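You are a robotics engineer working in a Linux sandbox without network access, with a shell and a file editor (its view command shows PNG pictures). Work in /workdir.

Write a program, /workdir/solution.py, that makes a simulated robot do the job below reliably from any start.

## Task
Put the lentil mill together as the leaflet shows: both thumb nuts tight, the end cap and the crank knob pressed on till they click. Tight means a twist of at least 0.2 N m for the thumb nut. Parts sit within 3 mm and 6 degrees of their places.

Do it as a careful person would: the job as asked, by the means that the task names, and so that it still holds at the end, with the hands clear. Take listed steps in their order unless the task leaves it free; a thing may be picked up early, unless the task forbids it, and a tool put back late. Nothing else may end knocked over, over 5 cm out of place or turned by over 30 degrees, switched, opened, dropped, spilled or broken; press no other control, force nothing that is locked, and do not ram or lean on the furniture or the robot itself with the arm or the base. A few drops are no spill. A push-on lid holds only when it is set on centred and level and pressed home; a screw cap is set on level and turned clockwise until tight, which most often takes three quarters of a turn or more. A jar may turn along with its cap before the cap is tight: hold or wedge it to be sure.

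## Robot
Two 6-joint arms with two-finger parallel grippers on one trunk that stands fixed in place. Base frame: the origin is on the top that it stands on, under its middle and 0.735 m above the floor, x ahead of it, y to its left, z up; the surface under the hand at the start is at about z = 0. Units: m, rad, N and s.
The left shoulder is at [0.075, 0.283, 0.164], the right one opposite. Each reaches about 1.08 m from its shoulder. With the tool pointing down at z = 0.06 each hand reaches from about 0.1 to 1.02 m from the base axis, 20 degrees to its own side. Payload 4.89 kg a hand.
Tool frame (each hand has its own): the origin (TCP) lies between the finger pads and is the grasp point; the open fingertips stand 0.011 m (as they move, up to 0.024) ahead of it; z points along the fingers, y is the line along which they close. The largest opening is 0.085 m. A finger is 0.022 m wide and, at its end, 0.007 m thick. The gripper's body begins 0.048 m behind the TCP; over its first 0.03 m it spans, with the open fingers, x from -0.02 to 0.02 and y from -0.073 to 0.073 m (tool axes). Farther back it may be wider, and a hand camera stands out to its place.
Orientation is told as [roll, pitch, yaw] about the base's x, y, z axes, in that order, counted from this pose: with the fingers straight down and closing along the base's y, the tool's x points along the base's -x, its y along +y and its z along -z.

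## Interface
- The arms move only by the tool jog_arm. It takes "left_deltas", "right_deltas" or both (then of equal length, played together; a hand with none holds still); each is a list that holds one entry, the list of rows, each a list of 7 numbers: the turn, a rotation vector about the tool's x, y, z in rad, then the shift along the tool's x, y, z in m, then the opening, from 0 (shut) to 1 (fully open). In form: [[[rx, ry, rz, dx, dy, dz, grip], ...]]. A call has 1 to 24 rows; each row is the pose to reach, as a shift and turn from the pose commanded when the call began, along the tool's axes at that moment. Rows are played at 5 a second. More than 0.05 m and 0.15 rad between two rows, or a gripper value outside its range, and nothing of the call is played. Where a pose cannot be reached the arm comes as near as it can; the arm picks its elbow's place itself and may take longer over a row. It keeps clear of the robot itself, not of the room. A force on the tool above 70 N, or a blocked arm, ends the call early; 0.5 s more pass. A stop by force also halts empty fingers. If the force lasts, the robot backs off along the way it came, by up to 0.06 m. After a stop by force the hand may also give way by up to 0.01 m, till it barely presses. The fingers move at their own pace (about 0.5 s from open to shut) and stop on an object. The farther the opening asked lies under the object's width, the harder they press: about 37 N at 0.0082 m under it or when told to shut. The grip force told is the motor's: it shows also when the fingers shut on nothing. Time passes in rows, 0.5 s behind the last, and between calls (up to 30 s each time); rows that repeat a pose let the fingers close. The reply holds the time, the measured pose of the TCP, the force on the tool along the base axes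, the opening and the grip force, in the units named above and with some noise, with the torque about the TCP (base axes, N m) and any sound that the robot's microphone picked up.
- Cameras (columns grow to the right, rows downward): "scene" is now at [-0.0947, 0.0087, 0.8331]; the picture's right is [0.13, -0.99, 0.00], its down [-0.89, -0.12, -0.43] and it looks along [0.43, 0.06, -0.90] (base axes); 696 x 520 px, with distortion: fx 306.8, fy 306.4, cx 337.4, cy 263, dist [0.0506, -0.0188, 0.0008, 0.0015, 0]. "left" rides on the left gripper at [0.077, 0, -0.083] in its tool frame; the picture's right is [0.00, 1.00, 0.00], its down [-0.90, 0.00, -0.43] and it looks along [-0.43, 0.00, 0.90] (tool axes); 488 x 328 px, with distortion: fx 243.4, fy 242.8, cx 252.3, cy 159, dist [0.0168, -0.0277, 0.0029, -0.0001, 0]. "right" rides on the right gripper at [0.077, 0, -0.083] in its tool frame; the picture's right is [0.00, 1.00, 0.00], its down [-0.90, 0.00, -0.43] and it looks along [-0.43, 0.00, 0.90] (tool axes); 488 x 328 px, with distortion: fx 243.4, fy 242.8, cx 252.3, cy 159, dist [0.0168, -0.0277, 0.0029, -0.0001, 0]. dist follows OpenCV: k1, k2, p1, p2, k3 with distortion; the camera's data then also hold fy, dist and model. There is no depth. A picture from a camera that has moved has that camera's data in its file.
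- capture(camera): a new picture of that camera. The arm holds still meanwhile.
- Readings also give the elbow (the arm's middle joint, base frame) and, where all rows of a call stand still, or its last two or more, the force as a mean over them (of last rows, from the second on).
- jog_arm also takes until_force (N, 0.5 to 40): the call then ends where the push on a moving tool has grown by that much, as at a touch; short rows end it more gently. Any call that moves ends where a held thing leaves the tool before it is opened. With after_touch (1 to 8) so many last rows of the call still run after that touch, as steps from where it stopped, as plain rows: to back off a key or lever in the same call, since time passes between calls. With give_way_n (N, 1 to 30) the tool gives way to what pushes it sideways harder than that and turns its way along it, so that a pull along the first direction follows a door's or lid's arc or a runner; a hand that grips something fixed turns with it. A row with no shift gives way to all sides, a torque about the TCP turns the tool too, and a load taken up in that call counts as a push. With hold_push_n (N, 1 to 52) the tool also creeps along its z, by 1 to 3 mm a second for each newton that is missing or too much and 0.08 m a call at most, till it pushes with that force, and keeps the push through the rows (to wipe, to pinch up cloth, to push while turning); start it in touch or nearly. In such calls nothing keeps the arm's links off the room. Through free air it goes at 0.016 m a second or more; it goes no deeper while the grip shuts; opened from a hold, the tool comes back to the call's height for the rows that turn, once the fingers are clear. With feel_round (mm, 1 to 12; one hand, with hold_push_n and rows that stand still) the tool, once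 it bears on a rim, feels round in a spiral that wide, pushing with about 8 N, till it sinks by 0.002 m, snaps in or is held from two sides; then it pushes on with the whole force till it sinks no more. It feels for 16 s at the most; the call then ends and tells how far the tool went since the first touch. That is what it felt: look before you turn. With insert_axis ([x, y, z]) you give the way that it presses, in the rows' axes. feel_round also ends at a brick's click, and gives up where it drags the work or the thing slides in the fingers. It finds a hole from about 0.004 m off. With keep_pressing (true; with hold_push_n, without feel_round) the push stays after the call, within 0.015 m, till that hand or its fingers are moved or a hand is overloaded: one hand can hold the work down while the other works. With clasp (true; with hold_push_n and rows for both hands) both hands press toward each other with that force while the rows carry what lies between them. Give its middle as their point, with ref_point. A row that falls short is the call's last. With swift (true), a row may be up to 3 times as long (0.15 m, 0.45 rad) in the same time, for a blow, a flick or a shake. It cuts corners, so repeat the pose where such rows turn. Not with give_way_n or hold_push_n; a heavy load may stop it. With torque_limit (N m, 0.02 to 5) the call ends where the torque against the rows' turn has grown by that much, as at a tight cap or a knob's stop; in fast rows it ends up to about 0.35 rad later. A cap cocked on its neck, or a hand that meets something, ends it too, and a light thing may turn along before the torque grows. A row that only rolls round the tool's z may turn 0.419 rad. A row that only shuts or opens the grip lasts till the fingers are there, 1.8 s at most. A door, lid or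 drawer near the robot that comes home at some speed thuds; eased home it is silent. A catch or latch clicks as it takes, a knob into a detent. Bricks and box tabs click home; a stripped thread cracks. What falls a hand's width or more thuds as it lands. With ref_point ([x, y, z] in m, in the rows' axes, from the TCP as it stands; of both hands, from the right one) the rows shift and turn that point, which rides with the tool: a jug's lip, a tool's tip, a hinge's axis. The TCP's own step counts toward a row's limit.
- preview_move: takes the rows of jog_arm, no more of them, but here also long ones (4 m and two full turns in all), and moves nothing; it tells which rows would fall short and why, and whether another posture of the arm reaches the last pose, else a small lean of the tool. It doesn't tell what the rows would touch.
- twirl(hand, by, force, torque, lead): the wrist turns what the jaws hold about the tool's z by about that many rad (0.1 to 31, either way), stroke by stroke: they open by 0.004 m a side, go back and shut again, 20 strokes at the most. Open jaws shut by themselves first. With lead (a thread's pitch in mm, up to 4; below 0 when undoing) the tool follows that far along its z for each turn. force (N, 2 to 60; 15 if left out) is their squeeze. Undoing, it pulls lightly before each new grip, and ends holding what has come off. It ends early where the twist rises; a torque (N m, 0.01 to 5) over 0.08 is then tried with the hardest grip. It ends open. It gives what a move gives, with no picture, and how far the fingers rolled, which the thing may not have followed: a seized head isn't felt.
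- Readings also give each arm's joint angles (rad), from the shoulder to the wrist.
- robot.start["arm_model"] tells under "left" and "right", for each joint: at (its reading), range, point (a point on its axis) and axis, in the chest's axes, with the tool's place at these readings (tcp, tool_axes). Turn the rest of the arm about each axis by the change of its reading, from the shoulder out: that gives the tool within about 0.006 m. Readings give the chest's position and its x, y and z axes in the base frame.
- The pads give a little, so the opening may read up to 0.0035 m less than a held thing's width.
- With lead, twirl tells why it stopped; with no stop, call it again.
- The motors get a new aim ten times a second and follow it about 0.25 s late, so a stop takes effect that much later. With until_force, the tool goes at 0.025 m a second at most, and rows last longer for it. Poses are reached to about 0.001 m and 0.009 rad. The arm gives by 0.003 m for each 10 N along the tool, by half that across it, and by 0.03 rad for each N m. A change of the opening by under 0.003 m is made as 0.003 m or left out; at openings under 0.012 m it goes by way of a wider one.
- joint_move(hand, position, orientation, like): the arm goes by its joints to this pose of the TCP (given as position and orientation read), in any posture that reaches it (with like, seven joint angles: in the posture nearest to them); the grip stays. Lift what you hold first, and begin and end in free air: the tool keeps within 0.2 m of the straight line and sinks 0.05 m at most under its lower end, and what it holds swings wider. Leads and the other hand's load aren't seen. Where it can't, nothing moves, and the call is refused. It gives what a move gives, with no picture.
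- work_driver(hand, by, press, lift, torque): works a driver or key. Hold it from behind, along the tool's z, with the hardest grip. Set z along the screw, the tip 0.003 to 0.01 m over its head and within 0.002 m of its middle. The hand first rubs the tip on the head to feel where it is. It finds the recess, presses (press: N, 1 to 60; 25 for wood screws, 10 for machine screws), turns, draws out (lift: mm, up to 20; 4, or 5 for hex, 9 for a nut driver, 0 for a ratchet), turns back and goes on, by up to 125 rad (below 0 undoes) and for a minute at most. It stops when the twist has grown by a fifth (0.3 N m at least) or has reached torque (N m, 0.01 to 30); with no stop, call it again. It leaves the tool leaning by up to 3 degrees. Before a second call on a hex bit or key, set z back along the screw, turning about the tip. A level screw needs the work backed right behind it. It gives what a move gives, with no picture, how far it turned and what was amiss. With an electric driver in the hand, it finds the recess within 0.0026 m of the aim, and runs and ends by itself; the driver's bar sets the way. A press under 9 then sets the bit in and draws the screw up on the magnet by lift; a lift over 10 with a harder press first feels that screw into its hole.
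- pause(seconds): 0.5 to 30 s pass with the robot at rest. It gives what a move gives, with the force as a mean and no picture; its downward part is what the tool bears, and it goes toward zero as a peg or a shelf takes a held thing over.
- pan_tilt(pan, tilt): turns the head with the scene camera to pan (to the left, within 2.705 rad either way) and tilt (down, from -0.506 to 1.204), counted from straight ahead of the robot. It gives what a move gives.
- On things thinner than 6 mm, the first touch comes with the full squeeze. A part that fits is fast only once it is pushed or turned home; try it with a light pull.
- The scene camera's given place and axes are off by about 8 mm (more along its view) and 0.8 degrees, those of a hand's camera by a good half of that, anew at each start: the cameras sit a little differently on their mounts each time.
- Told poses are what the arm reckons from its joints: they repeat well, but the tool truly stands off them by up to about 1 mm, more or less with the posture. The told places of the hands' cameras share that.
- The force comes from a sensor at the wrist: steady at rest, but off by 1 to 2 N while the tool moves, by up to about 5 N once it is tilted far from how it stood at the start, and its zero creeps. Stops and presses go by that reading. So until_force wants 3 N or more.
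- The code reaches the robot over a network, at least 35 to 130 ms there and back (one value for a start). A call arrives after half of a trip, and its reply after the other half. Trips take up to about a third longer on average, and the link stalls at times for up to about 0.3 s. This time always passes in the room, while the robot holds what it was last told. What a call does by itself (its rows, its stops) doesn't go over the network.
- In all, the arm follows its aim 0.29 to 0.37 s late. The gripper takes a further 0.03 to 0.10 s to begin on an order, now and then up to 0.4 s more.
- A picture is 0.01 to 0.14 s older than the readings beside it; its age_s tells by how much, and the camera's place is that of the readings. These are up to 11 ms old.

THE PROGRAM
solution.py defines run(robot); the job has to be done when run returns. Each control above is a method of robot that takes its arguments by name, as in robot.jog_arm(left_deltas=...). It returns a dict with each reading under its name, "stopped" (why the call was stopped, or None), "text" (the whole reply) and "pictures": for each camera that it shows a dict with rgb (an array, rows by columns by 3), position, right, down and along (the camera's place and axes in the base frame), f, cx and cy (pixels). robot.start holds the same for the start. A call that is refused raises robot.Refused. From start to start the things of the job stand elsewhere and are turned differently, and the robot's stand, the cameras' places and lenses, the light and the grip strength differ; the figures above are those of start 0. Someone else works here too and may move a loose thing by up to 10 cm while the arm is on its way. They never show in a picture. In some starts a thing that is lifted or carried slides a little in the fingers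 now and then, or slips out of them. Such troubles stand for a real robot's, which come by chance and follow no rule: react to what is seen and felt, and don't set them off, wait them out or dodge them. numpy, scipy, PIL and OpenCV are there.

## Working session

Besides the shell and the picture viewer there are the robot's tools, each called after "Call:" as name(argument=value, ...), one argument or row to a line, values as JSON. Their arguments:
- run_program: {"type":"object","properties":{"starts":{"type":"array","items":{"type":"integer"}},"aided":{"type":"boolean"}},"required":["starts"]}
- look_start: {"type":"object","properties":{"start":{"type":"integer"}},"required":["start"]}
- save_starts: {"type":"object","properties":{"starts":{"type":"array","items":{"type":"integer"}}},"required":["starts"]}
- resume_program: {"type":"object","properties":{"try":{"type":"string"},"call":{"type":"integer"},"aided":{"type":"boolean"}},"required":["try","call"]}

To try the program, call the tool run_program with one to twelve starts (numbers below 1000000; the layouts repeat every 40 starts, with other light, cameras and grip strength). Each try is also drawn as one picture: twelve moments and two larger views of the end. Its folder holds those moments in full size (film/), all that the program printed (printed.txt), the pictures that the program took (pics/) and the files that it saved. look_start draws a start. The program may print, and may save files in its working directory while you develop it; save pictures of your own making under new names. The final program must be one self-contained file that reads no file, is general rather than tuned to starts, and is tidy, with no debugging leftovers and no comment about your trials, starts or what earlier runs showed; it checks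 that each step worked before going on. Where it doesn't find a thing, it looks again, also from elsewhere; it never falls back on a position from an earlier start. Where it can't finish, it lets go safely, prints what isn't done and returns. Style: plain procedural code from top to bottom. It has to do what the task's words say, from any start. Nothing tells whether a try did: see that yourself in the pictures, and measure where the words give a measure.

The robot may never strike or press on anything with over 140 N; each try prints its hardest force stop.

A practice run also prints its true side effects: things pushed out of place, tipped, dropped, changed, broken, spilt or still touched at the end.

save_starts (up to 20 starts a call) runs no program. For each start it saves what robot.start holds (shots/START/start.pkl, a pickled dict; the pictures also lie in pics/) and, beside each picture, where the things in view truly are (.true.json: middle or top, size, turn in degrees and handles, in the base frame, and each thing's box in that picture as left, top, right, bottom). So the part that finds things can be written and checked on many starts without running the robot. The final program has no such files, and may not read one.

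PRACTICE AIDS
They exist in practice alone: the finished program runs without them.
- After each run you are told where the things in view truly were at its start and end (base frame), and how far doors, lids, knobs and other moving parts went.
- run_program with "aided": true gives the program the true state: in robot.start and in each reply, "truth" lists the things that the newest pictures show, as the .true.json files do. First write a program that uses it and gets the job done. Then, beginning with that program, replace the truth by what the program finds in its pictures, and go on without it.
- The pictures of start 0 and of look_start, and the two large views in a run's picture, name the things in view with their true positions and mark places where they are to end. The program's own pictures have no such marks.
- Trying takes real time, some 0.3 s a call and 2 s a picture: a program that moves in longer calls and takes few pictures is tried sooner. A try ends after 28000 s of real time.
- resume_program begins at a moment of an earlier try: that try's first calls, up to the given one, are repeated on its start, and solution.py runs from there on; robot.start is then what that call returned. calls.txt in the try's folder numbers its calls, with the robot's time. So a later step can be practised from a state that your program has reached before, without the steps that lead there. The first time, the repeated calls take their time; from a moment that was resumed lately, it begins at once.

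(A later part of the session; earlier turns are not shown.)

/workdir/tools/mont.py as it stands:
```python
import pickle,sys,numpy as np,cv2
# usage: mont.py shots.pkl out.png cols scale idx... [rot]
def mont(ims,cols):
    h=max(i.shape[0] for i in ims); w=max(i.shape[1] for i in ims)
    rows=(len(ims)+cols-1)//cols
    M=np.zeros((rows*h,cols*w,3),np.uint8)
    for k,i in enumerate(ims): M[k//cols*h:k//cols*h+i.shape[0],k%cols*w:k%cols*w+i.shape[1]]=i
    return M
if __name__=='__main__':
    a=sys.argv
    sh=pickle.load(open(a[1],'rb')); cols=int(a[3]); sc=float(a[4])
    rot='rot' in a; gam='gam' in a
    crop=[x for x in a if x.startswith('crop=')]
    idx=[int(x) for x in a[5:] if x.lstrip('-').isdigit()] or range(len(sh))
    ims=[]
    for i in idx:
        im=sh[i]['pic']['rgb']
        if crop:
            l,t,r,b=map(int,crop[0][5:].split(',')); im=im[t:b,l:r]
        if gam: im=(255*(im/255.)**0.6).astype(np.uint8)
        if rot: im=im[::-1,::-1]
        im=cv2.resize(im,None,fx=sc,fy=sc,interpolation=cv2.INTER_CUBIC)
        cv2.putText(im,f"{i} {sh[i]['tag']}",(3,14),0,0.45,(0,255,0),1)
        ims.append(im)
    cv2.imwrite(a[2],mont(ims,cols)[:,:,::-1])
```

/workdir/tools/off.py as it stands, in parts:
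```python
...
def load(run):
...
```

Call:
run_program(
  starts=[229,236,237,238,239,240],
  aided=false,
)

```text
start 229: the program ran to its end; ended at 1601 s after 516 calls; force stops 0; side effects: none; picture: runs/039_start229/film.png
truly, at the start (base frame, m): mill body middle [0.317, -0.027, 0.056], turned -92.0 degrees; flour drawer middle [0.223, 0.372, 0.031], turned 68.0 degrees; mill spindle middle [0.326, 0.189, 0.071], turned -83.0 degrees; grinding cone middle [0.162, 0.208, 0.018], turned 3.0 degrees; grinding ring middle [0.343, 0.418, 0.02], turned 89.0 degrees; mill hopper middle [0.434, -0.338, 0.032], turned -41.0 degrees; spacer sleeve middle [0.412, -0.521, 0.006], turned 40.0 degrees; mill crank middle [0.319, -0.3, 0.021], turned -91.0 degrees; thumb nut middle [0.447, -0.206, 0.023], turned -140.0 degrees; thumb nut middle [0.462, -0.066, 0.013], turned 125.0 degrees; wooden crank knob middle [0.192, -0.25, 0.024], turned -46.0 degrees; lentil mill leaflet middle [0.62, 0.003, 0.133], turned -90.0 degrees; mill parts board middle [0.317, 0.268, 0.013], turned -83.0 degrees
truly, at the end (base frame, m): mill body middle [0.316, -0.027, 0.056], turned -92.0 degrees; flour drawer middle [0.317, -0.027, 0.029], turned -92.0 degrees; mill spindle middle [0.336, -0.028, 0.113], turned -31.0 degrees; grinding ring middle [0.336, -0.028, 0.081], turned 28.0 degrees; mill hopper middle [0.336, -0.027, 0.116], turned 88.0 degrees; spacer sleeve middle [0.337, -0.028, 0.144], turned 115.0 degrees; mill crank middle [0.336, -0.066, 0.158], turned -91.0 degrees; thumb nut middle [0.339, 0.043, 0.112], turned 161.0 degrees; thumb nut middle [0.334, -0.099, 0.112], turned 129.0 degrees; spindle end cap middle [0.337, -0.028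, 0.173], turned 108.0 degrees; wooden crank knob middle [0.334, -0.105, 0.172], turned -150.0 degrees
put on spindle: the left arm stopped: stopped in row 18 (left hand): the held thing left the tool; the commanded pose is now the measured one
put on spindle: the spindle is no longer where it was
put on spindle: there is no way to take hold of the spindle

start 236: the program ran to its end; ended at 1242 s after 475 calls; force stops 0; side effects: none; picture: runs/039_start236/film.png
truly, at the start (base frame, m): mill body middle [0.331, 0.029, 0.056], turned -87.0 degrees; flour drawer middle [0.137, 0.187, 0.027], turned -177.0 degrees; mill spindle middle [0.306, 0.244, 0.071], turned -87.0 degrees; grinding cone middle [0.476, 0.026, 0.012], turned 9.0 degrees; grinding ring middle [0.416, 0.4, 0.023], turned 102.0 degrees; mill hopper middle [0.369, -0.46, 0.032], turned -164.0 degrees; spacer sleeve middle [0.21, -0.231, 0.016], turned -160.0 degrees; mill crank middle [0.329, -0.335, 0.021], turned -89.0 degrees; thumb nut middle [0.276, -0.338, 0.023], turned -60.0 degrees; thumb nut middle [0.267, -0.158, 0.013], turned 128.0 degrees; spindle end cap middle [0.188, -0.163, 0.01], turned -78.0 degrees; wooden crank knob middle [0.523, -0.297, 0.013], turned 147.0 degrees; lentil mill leaflet middle [0.617, -0.033, 0.133], turned -90.0 degrees; mill parts board middle [0.325, -0.338, 0.005], turned -89.0 degrees; napkin middle [0.282, -0.594, 0.022], its own corners [[0.389, -0.596, 0.006], [0.291, -0.558, 0.001], [0.171, -0.568, 0.001], [0.261, -0.652, 0.001]], 16% lying open; mill parts board middle [0.301, 0.324, 0.013], turned -87.0 degrees
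truly, at the end (base frame, m): mill body middle [0.331, 0.029, 0.056], turned -87.0 degrees; flour drawer middle [0.332, 0.029, 0.029], turned -87.0 degrees; mill spindle middle [0.351, 0.03, 0.113], turned -147.0 degrees; grinding ring middle [0.35, 0.031, 0.081], turned 33.0 degrees; mill hopper middle [0.351, 0.03, 0.116], turned -87.0 degrees; spacer sleeve middle [0.351, 0.03, 0.144], turned -128.0 degrees; mill crank middle [0.353, -0.008, 0.158], turned -87.0 degrees; thumb nut middle [0.347, 0.102, 0.112], turned -90.0 degrees; thumb nut middle [0.355, -0.04, 0.112], turned 133.0 degrees; spindle end cap middle [0.351, 0.029, 0.173], turned -75.0 degrees; wooden crank knob middle [0.355, -0.047, 0.172], turned -166.0 degrees
press on cap: the fingers did not get their hold on the cap

start 237: the program ran to its end; ended at 1160 s after 411 calls; force stops 0; side effects: none; picture: runs/039_start237/film.png
truly, at the start (base frame, m): mill body middle [0.298, -0.001, 0.056], turned -94.0 degrees; flour drawer middle [0.427, 0.399, 0.031], turned -148.0 degrees; mill spindle middle [0.328, 0.236, 0.071], turned -91.0 degrees; grinding cone middle [0.455, 0.093, 0.012], turned -21.0 degrees; grinding ring middle [0.237, 0.269, 0.023], turned 169.0 degrees; mill hopper middle [0.444, -0.411, 0.032], turned 98.0 degrees; spacer sleeve middle [0.262, 0.132, 0.006], turned 123.0 degrees; mill crank middle [0.321, -0.346, 0.021], turned -97.0 degrees; thumb nut middle [0.363, -0.156, 0.013], turned 167.0 degrees; thumb nut middle [0.486, -0.065, 0.013], turned 89.0 degrees; spindle end cap middle [0.161, -0.272, 0.01], turned -54.0 degrees; wooden crank knob middle [0.413, -0.154, 0.013], turned 31.0 degrees; lentil mill leaflet middle [0.631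, 0.008, 0.133], turned -89.0 degrees; mill parts board middle [0.33, 0.316, 0.013], turned -91.0 degrees
truly, at the end (base frame, m): mill body middle [0.297, -0.001, 0.056], turned -95.0 degrees; flour drawer middle [0.298, -0.001, 0.029], turned -95.0 degrees; mill spindle middle [0.317, -0.003, 0.113], turned -154.0 degrees; grinding cone middle [0.317, -0.002, 0.083], turned -32.0 degrees; grinding ring middle [0.317, -0.003, 0.081], turned 146.0 degrees; mill hopper middle [0.317, -0.002, 0.116], turned 86.0 degrees; spacer sleeve middle [0.317, -0.003, 0.144], turned 104.0 degrees; mill crank middle [0.315, -0.04, 0.158], turned -94.0 degrees; thumb nut middle [0.312, -0.073, 0.112], turned -174.0 degrees; thumb nut middle [0.323, 0.068, 0.112], turned 21.0 degrees; spindle end cap middle [0.318, -0.003, 0.173], turned -19.0 degrees; wooden crank knob middle [0.312, -0.079, 0.172], turned 41.0 degrees

start 238: the program ran to its end; ended at 1227 s after 456 calls; force stops 0; side effects: none; picture: runs/039_start238/film.png
truly, at the start (base frame, m): mill body middle [0.31, 0.09, 0.056], turned -90.0 degrees; flour drawer middle [0.327, 0.603, 0.026], turned 78.0 degrees; mill spindle middle [0.334, 0.359, 0.071], turned -91.0 degrees; grinding cone middle [0.447, 0.355, 0.022], turned -135.0 degrees; grinding ring middle [0.446, 0.228, 0.013], turned 107.0 degrees; mill hopper middle [0.405, -0.237, 0.032], turned -97.0 degrees; spacer sleeve middle [0.537, -0.271, 0.006], turned 111.0 degrees; mill crank middle [0.317, -0.254, 0.021], turned -97.0 degrees; thumb nut middle [0.302, -0.361, 0.023], turned 118.0 degrees; thumb nut middle [0.194, 0.104, 0.013], turned -78.0 degrees; spindle end cap middle [0.389, -0.033, 0.01], turned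 -69.0 degrees; wooden crank knob middle [0.166, -0.297, 0.024], turned 151.0 degrees; lentil mill leaflet middle [0.609, 0.068, 0.133], turned -93.0 degrees; mill parts board middle [0.335, 0.439, 0.013], turned -91.0 degrees
truly, at the end (base frame, m): mill body middle [0.309, 0.09, 0.056], turned -90.0 degrees; flour drawer middle [0.31, 0.09, 0.029], turned -90.0 degrees; grinding cone middle [0.329, 0.09, 0.083], turned 149.0 degrees; grinding ring middle [0.329, 0.09, 0.081], turned 30.0 degrees; mill hopper middle [0.33, 0.091, 0.116], turned -90.0 degrees; spacer sleeve middle [0.33, 0.09, 0.144], turned 155.0 degrees; mill crank middle [0.33, 0.053, 0.158], turned -89.0 degrees; thumb nut middle [0.329, 0.019, 0.112], turned 174.0 degrees; thumb nut middle [0.329, 0.161, 0.112], turned -117.0 degrees; spindle end cap middle [0.33, 0.09, 0.173], turned -81.0 degrees; wooden crank knob middle [0.33, 0.013, 0.172], turned -149.0 degrees

start 239: the program ran to its end; ended at 1387 s after 584 calls; force stops 0; side effects: none; picture: runs/039_start239/film.png
truly, at the start (base frame, m): mill body middle [0.288, -0.18, 0.056], turned -55.0 degrees; flour drawer middle [0.267, 0.211, 0.031], turned -69.0 degrees; mill spindle middle [0.341, 0.088, 0.071], turned -83.0 degrees; grinding cone middle [0.385, 0.229, 0.022], turned 126.0 degrees; grinding ring middle [0.228, 0.082, 0.023], turned 168.0 degrees; mill hopper middle [0.438, -0.513, 0.032], turned -94.0 degrees; mill crank middle [0.332, -0.477, 0.021], turned -96.0 degrees; thumb nut middle [0.365, -0.354, 0.023], turned 71.0 degrees; thumb nut middle [0.17, -0.362, 0.013], turned 58.0 degrees; spindle end cap middle [0.368, -0.569, 0.02], turned 115.0 degrees; wooden crank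 knob middle [0.249, -0.524, 0.023], turned 77.0 degrees; lentil mill leaflet middle [0.624, -0.165, 0.133], turned -92.0 degrees; napkin middle [0.282, -0.744, 0.022], its own corners [[0.389, -0.746, 0.006], [0.292, -0.708, 0.001], [0.171, -0.718, 0.001], [0.261, -0.802, 0.001]], 16% lying open; mill parts board middle [0.331, 0.168, 0.013], turned -83.0 degrees
truly, at the end (base frame, m): mill body middle [0.288, -0.179, 0.056], turned -54.0 degrees; flour drawer middle [0.289, -0.179, 0.029], turned -54.0 degrees; mill spindle middle [0.305, -0.168, 0.113], turned -114.0 degrees; grinding cone middle [0.305, -0.168, 0.083], turned 66.0 degrees; grinding ring middle [0.304, -0.168, 0.081], turned 125.0 degrees; mill hopper middle [0.305, -0.168, 0.116], turned -55.0 degrees; spacer sleeve middle [0.305, -0.168, 0.144], turned -17.0 degrees; mill crank middle [0.327, -0.198, 0.158], turned -54.0 degrees; thumb nut middle [0.346, -0.226, 0.112], turned 100.0 degrees; thumb nut middle [0.263, -0.11, 0.112], turned 5.0 degrees; spindle end cap middle [0.306, -0.168, 0.173], turned 177.0 degrees; wooden crank knob middle [0.351, -0.23, 0.172], turned 174.0 degrees
start drawer: the drawer does not go in

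start 240: the program ran to its end; ended at 1435 s after 531 calls; force stops 0; side effects: none; picture: runs/039_start240/film.png
truly, at the start (base frame, m): mill body middle [0.321, 0.01, 0.056], turned -90.0 degrees; flour drawer middle [0.415, 0.192, 0.028], turned -80.0 degrees; mill spindle middle [0.346, 0.261, 0.071], turned -88.0 degrees; grinding ring middle [0.407, 0.305, 0.023], turned -16.0 degrees; mill hopper middle [0.44, -0.324, 0.032], turned -76.0 degrees; spacer sleeve middle [0.441, -0.061, 0.006], turned -148.0 degrees; mill crank middle [0.349, -0.289, 0.021], turned -91.0 degrees; thumb nut middle [0.239, -0.325, 0.023], turned -171.0 degrees; thumb nut middle [0.258, -0.115, 0.013], turned -99.0 degrees; spindle end cap middle [0.442, -0.012, 0.01], turned 171.0 degrees; wooden crank knob middle [0.183, -0.299, 0.016], turned 139.0 degrees; lentil mill leaflet middle [0.618, 0.035, 0.133], turned -91.0 degrees; mill parts board middle [0.343, 0.341, 0.013], turned -88.0 degrees; mill parts board middle [0.344, -0.292, 0.005], turned -91.0 degrees
truly, at the end (base frame, m): mill body middle [0.321, 0.01, 0.056], turned -90.0 degrees; flour drawer middle [0.322, 0.009, 0.029], turned -90.0 degrees; mill spindle middle [0.341, 0.009, 0.113], turned -150.0 degrees; grinding cone middle [0.341, 0.009, 0.083], turned -90.0 degrees; grinding ring middle [0.341, 0.01, 0.081], turned -90.0 degrees; mill hopper middle [0.341, 0.01, 0.116], turned -89.0 degrees; spacer sleeve middle [0.341, 0.009, 0.144], turned -133.0 degrees; mill crank middle [0.341, -0.028, 0.158], turned -89.0 degrees; thumb nut middle [0.34, 0.081, 0.112], turned 117.0 degrees; thumb nut middle [0.341, -0.061, 0.112], turned -116.0 degrees; spindle end cap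 middle [0.34, 0.009, 0.173], turned 60.0 degrees; wooden crank knob middle [0.341, -0.067, 0.172], turned 36.0 degrees
start drawer: the left arm stopped: stopped in row 4 (left hand): the held thing left the tool; the commanded pose is now the measured one
put on ring: the left arm stopped: stopped in row 12 (left hand): the held thing left the tool; the commanded pose is now the measured one
put on hopper: the hopper is no longer where it was
press on cap: the cap is not to be seen in the fingers
```

```bash
cd /workdir && cat > /tmp/m2.py <<'E'
import sys,cv2,glob,json,numpy as np
sys.path.insert(0,'/workdir/tools')
from mont import mont
R={'039_start229':(.336,-.028),'039_start236':(.351,.03),'039_start238':(.329,.09),'038_start228':(.284,-.095),'038_start230':(.344,.051),'038_start232':(.341,-.063),'038_start234':(.338,-.105)}
ims=[]
for r,xy in R.items():
    m=np.array([*xy,0.09]); row=[]
    for f in sorted(glob.glob(f'runs/{r}/pics/*t.png'),key=lambda f:int(f.split('/')[-1].split('_')[0])):
        k=int(f.split('/')[-1].split('_')[0]); j=json.load(open(f[:-3]+'json')); d=m-j['position']
        if k<125 or np.linalg.norm(d)>0.19 or -d[2]/np.linalg.norm(d)<0.9: continue
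        x,y,z=(d@np.array(j[a]) for a in('right','down','along')); u,v=j['cx']+j['f']*x/z,j['cy']+j['f']*y/z
        if z<=0 or not(40<u<448 and 40<v<290): continue
        im=cv2.getRectSubPix(cv2.imread(f),(110,110),(u,v)); im=cv2.resize((255*(im/255.)**0.7).astype(np.uint8),(200,200),interpolation=cv2.INTER_CUBIC)
        cv2.putText(im,f'{r[-3:]} {k}',(3,14),0,0.5,(0,255,0),1); row.append(im)
    ims+=(row+[np.zeros((200,200,3),np.uint8)]*6)[:6]
cv2.imwrite('/tmp/hid.png',mont(ims,6))
E
timeout 40 python3 /tmp/m2.py; cmp solution.py /tmp/sol_039.py && echo same
```

```text
same
```

View /tmp/hid.png

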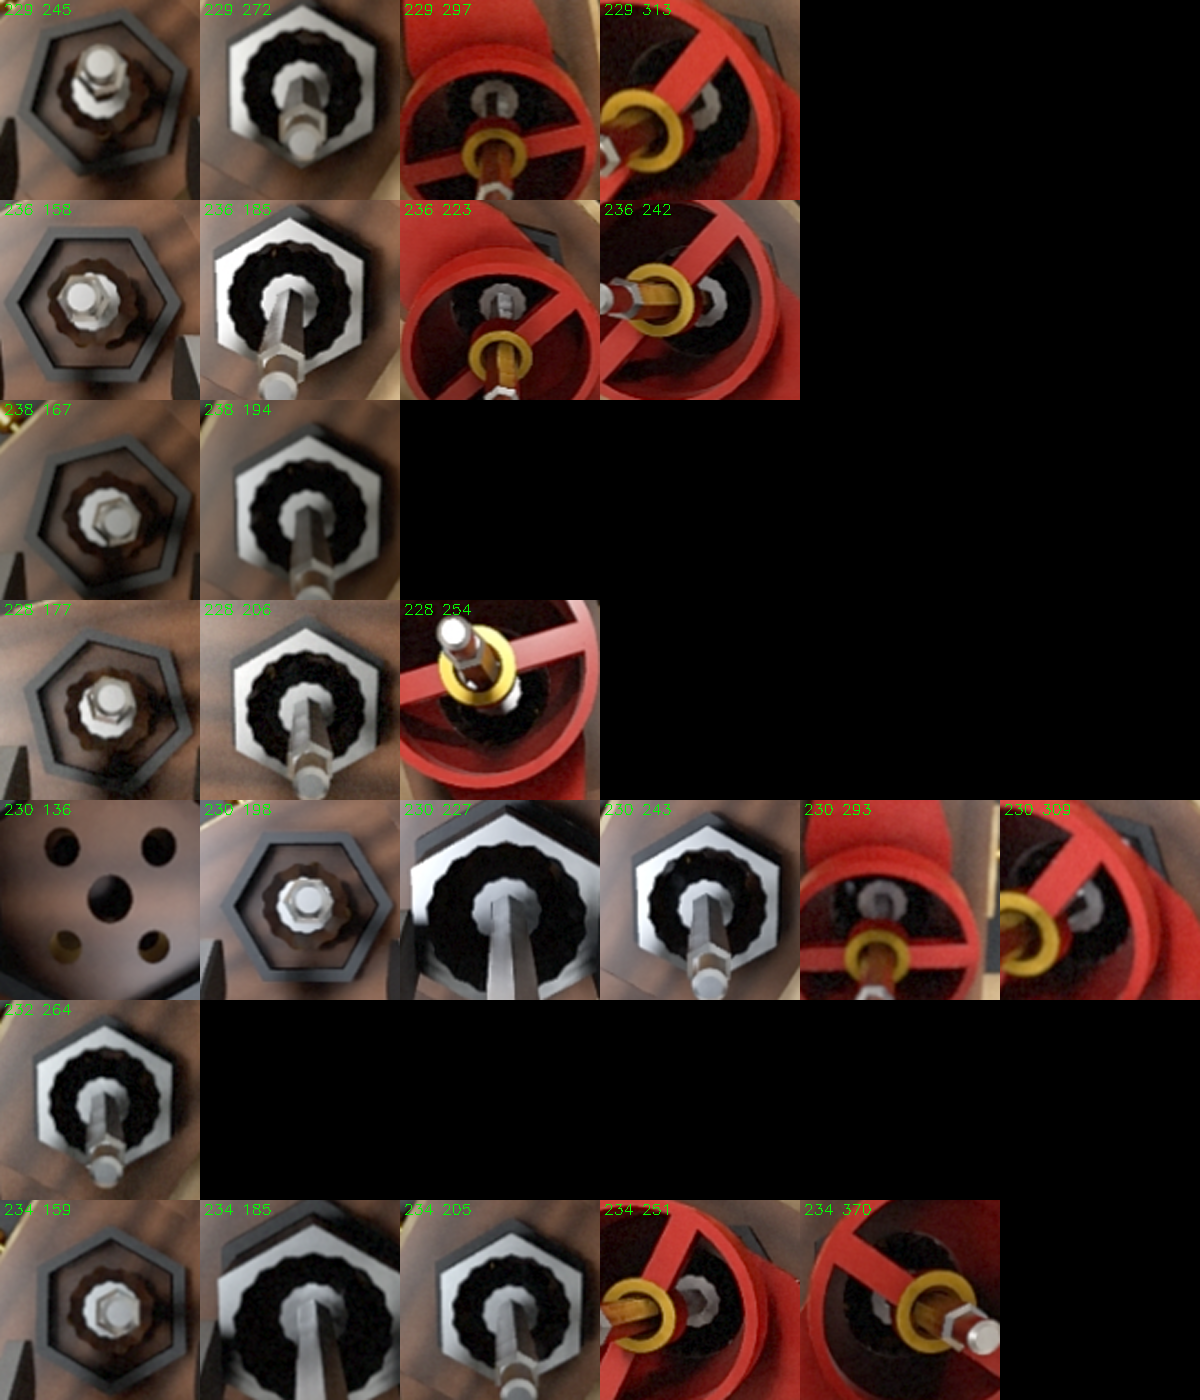

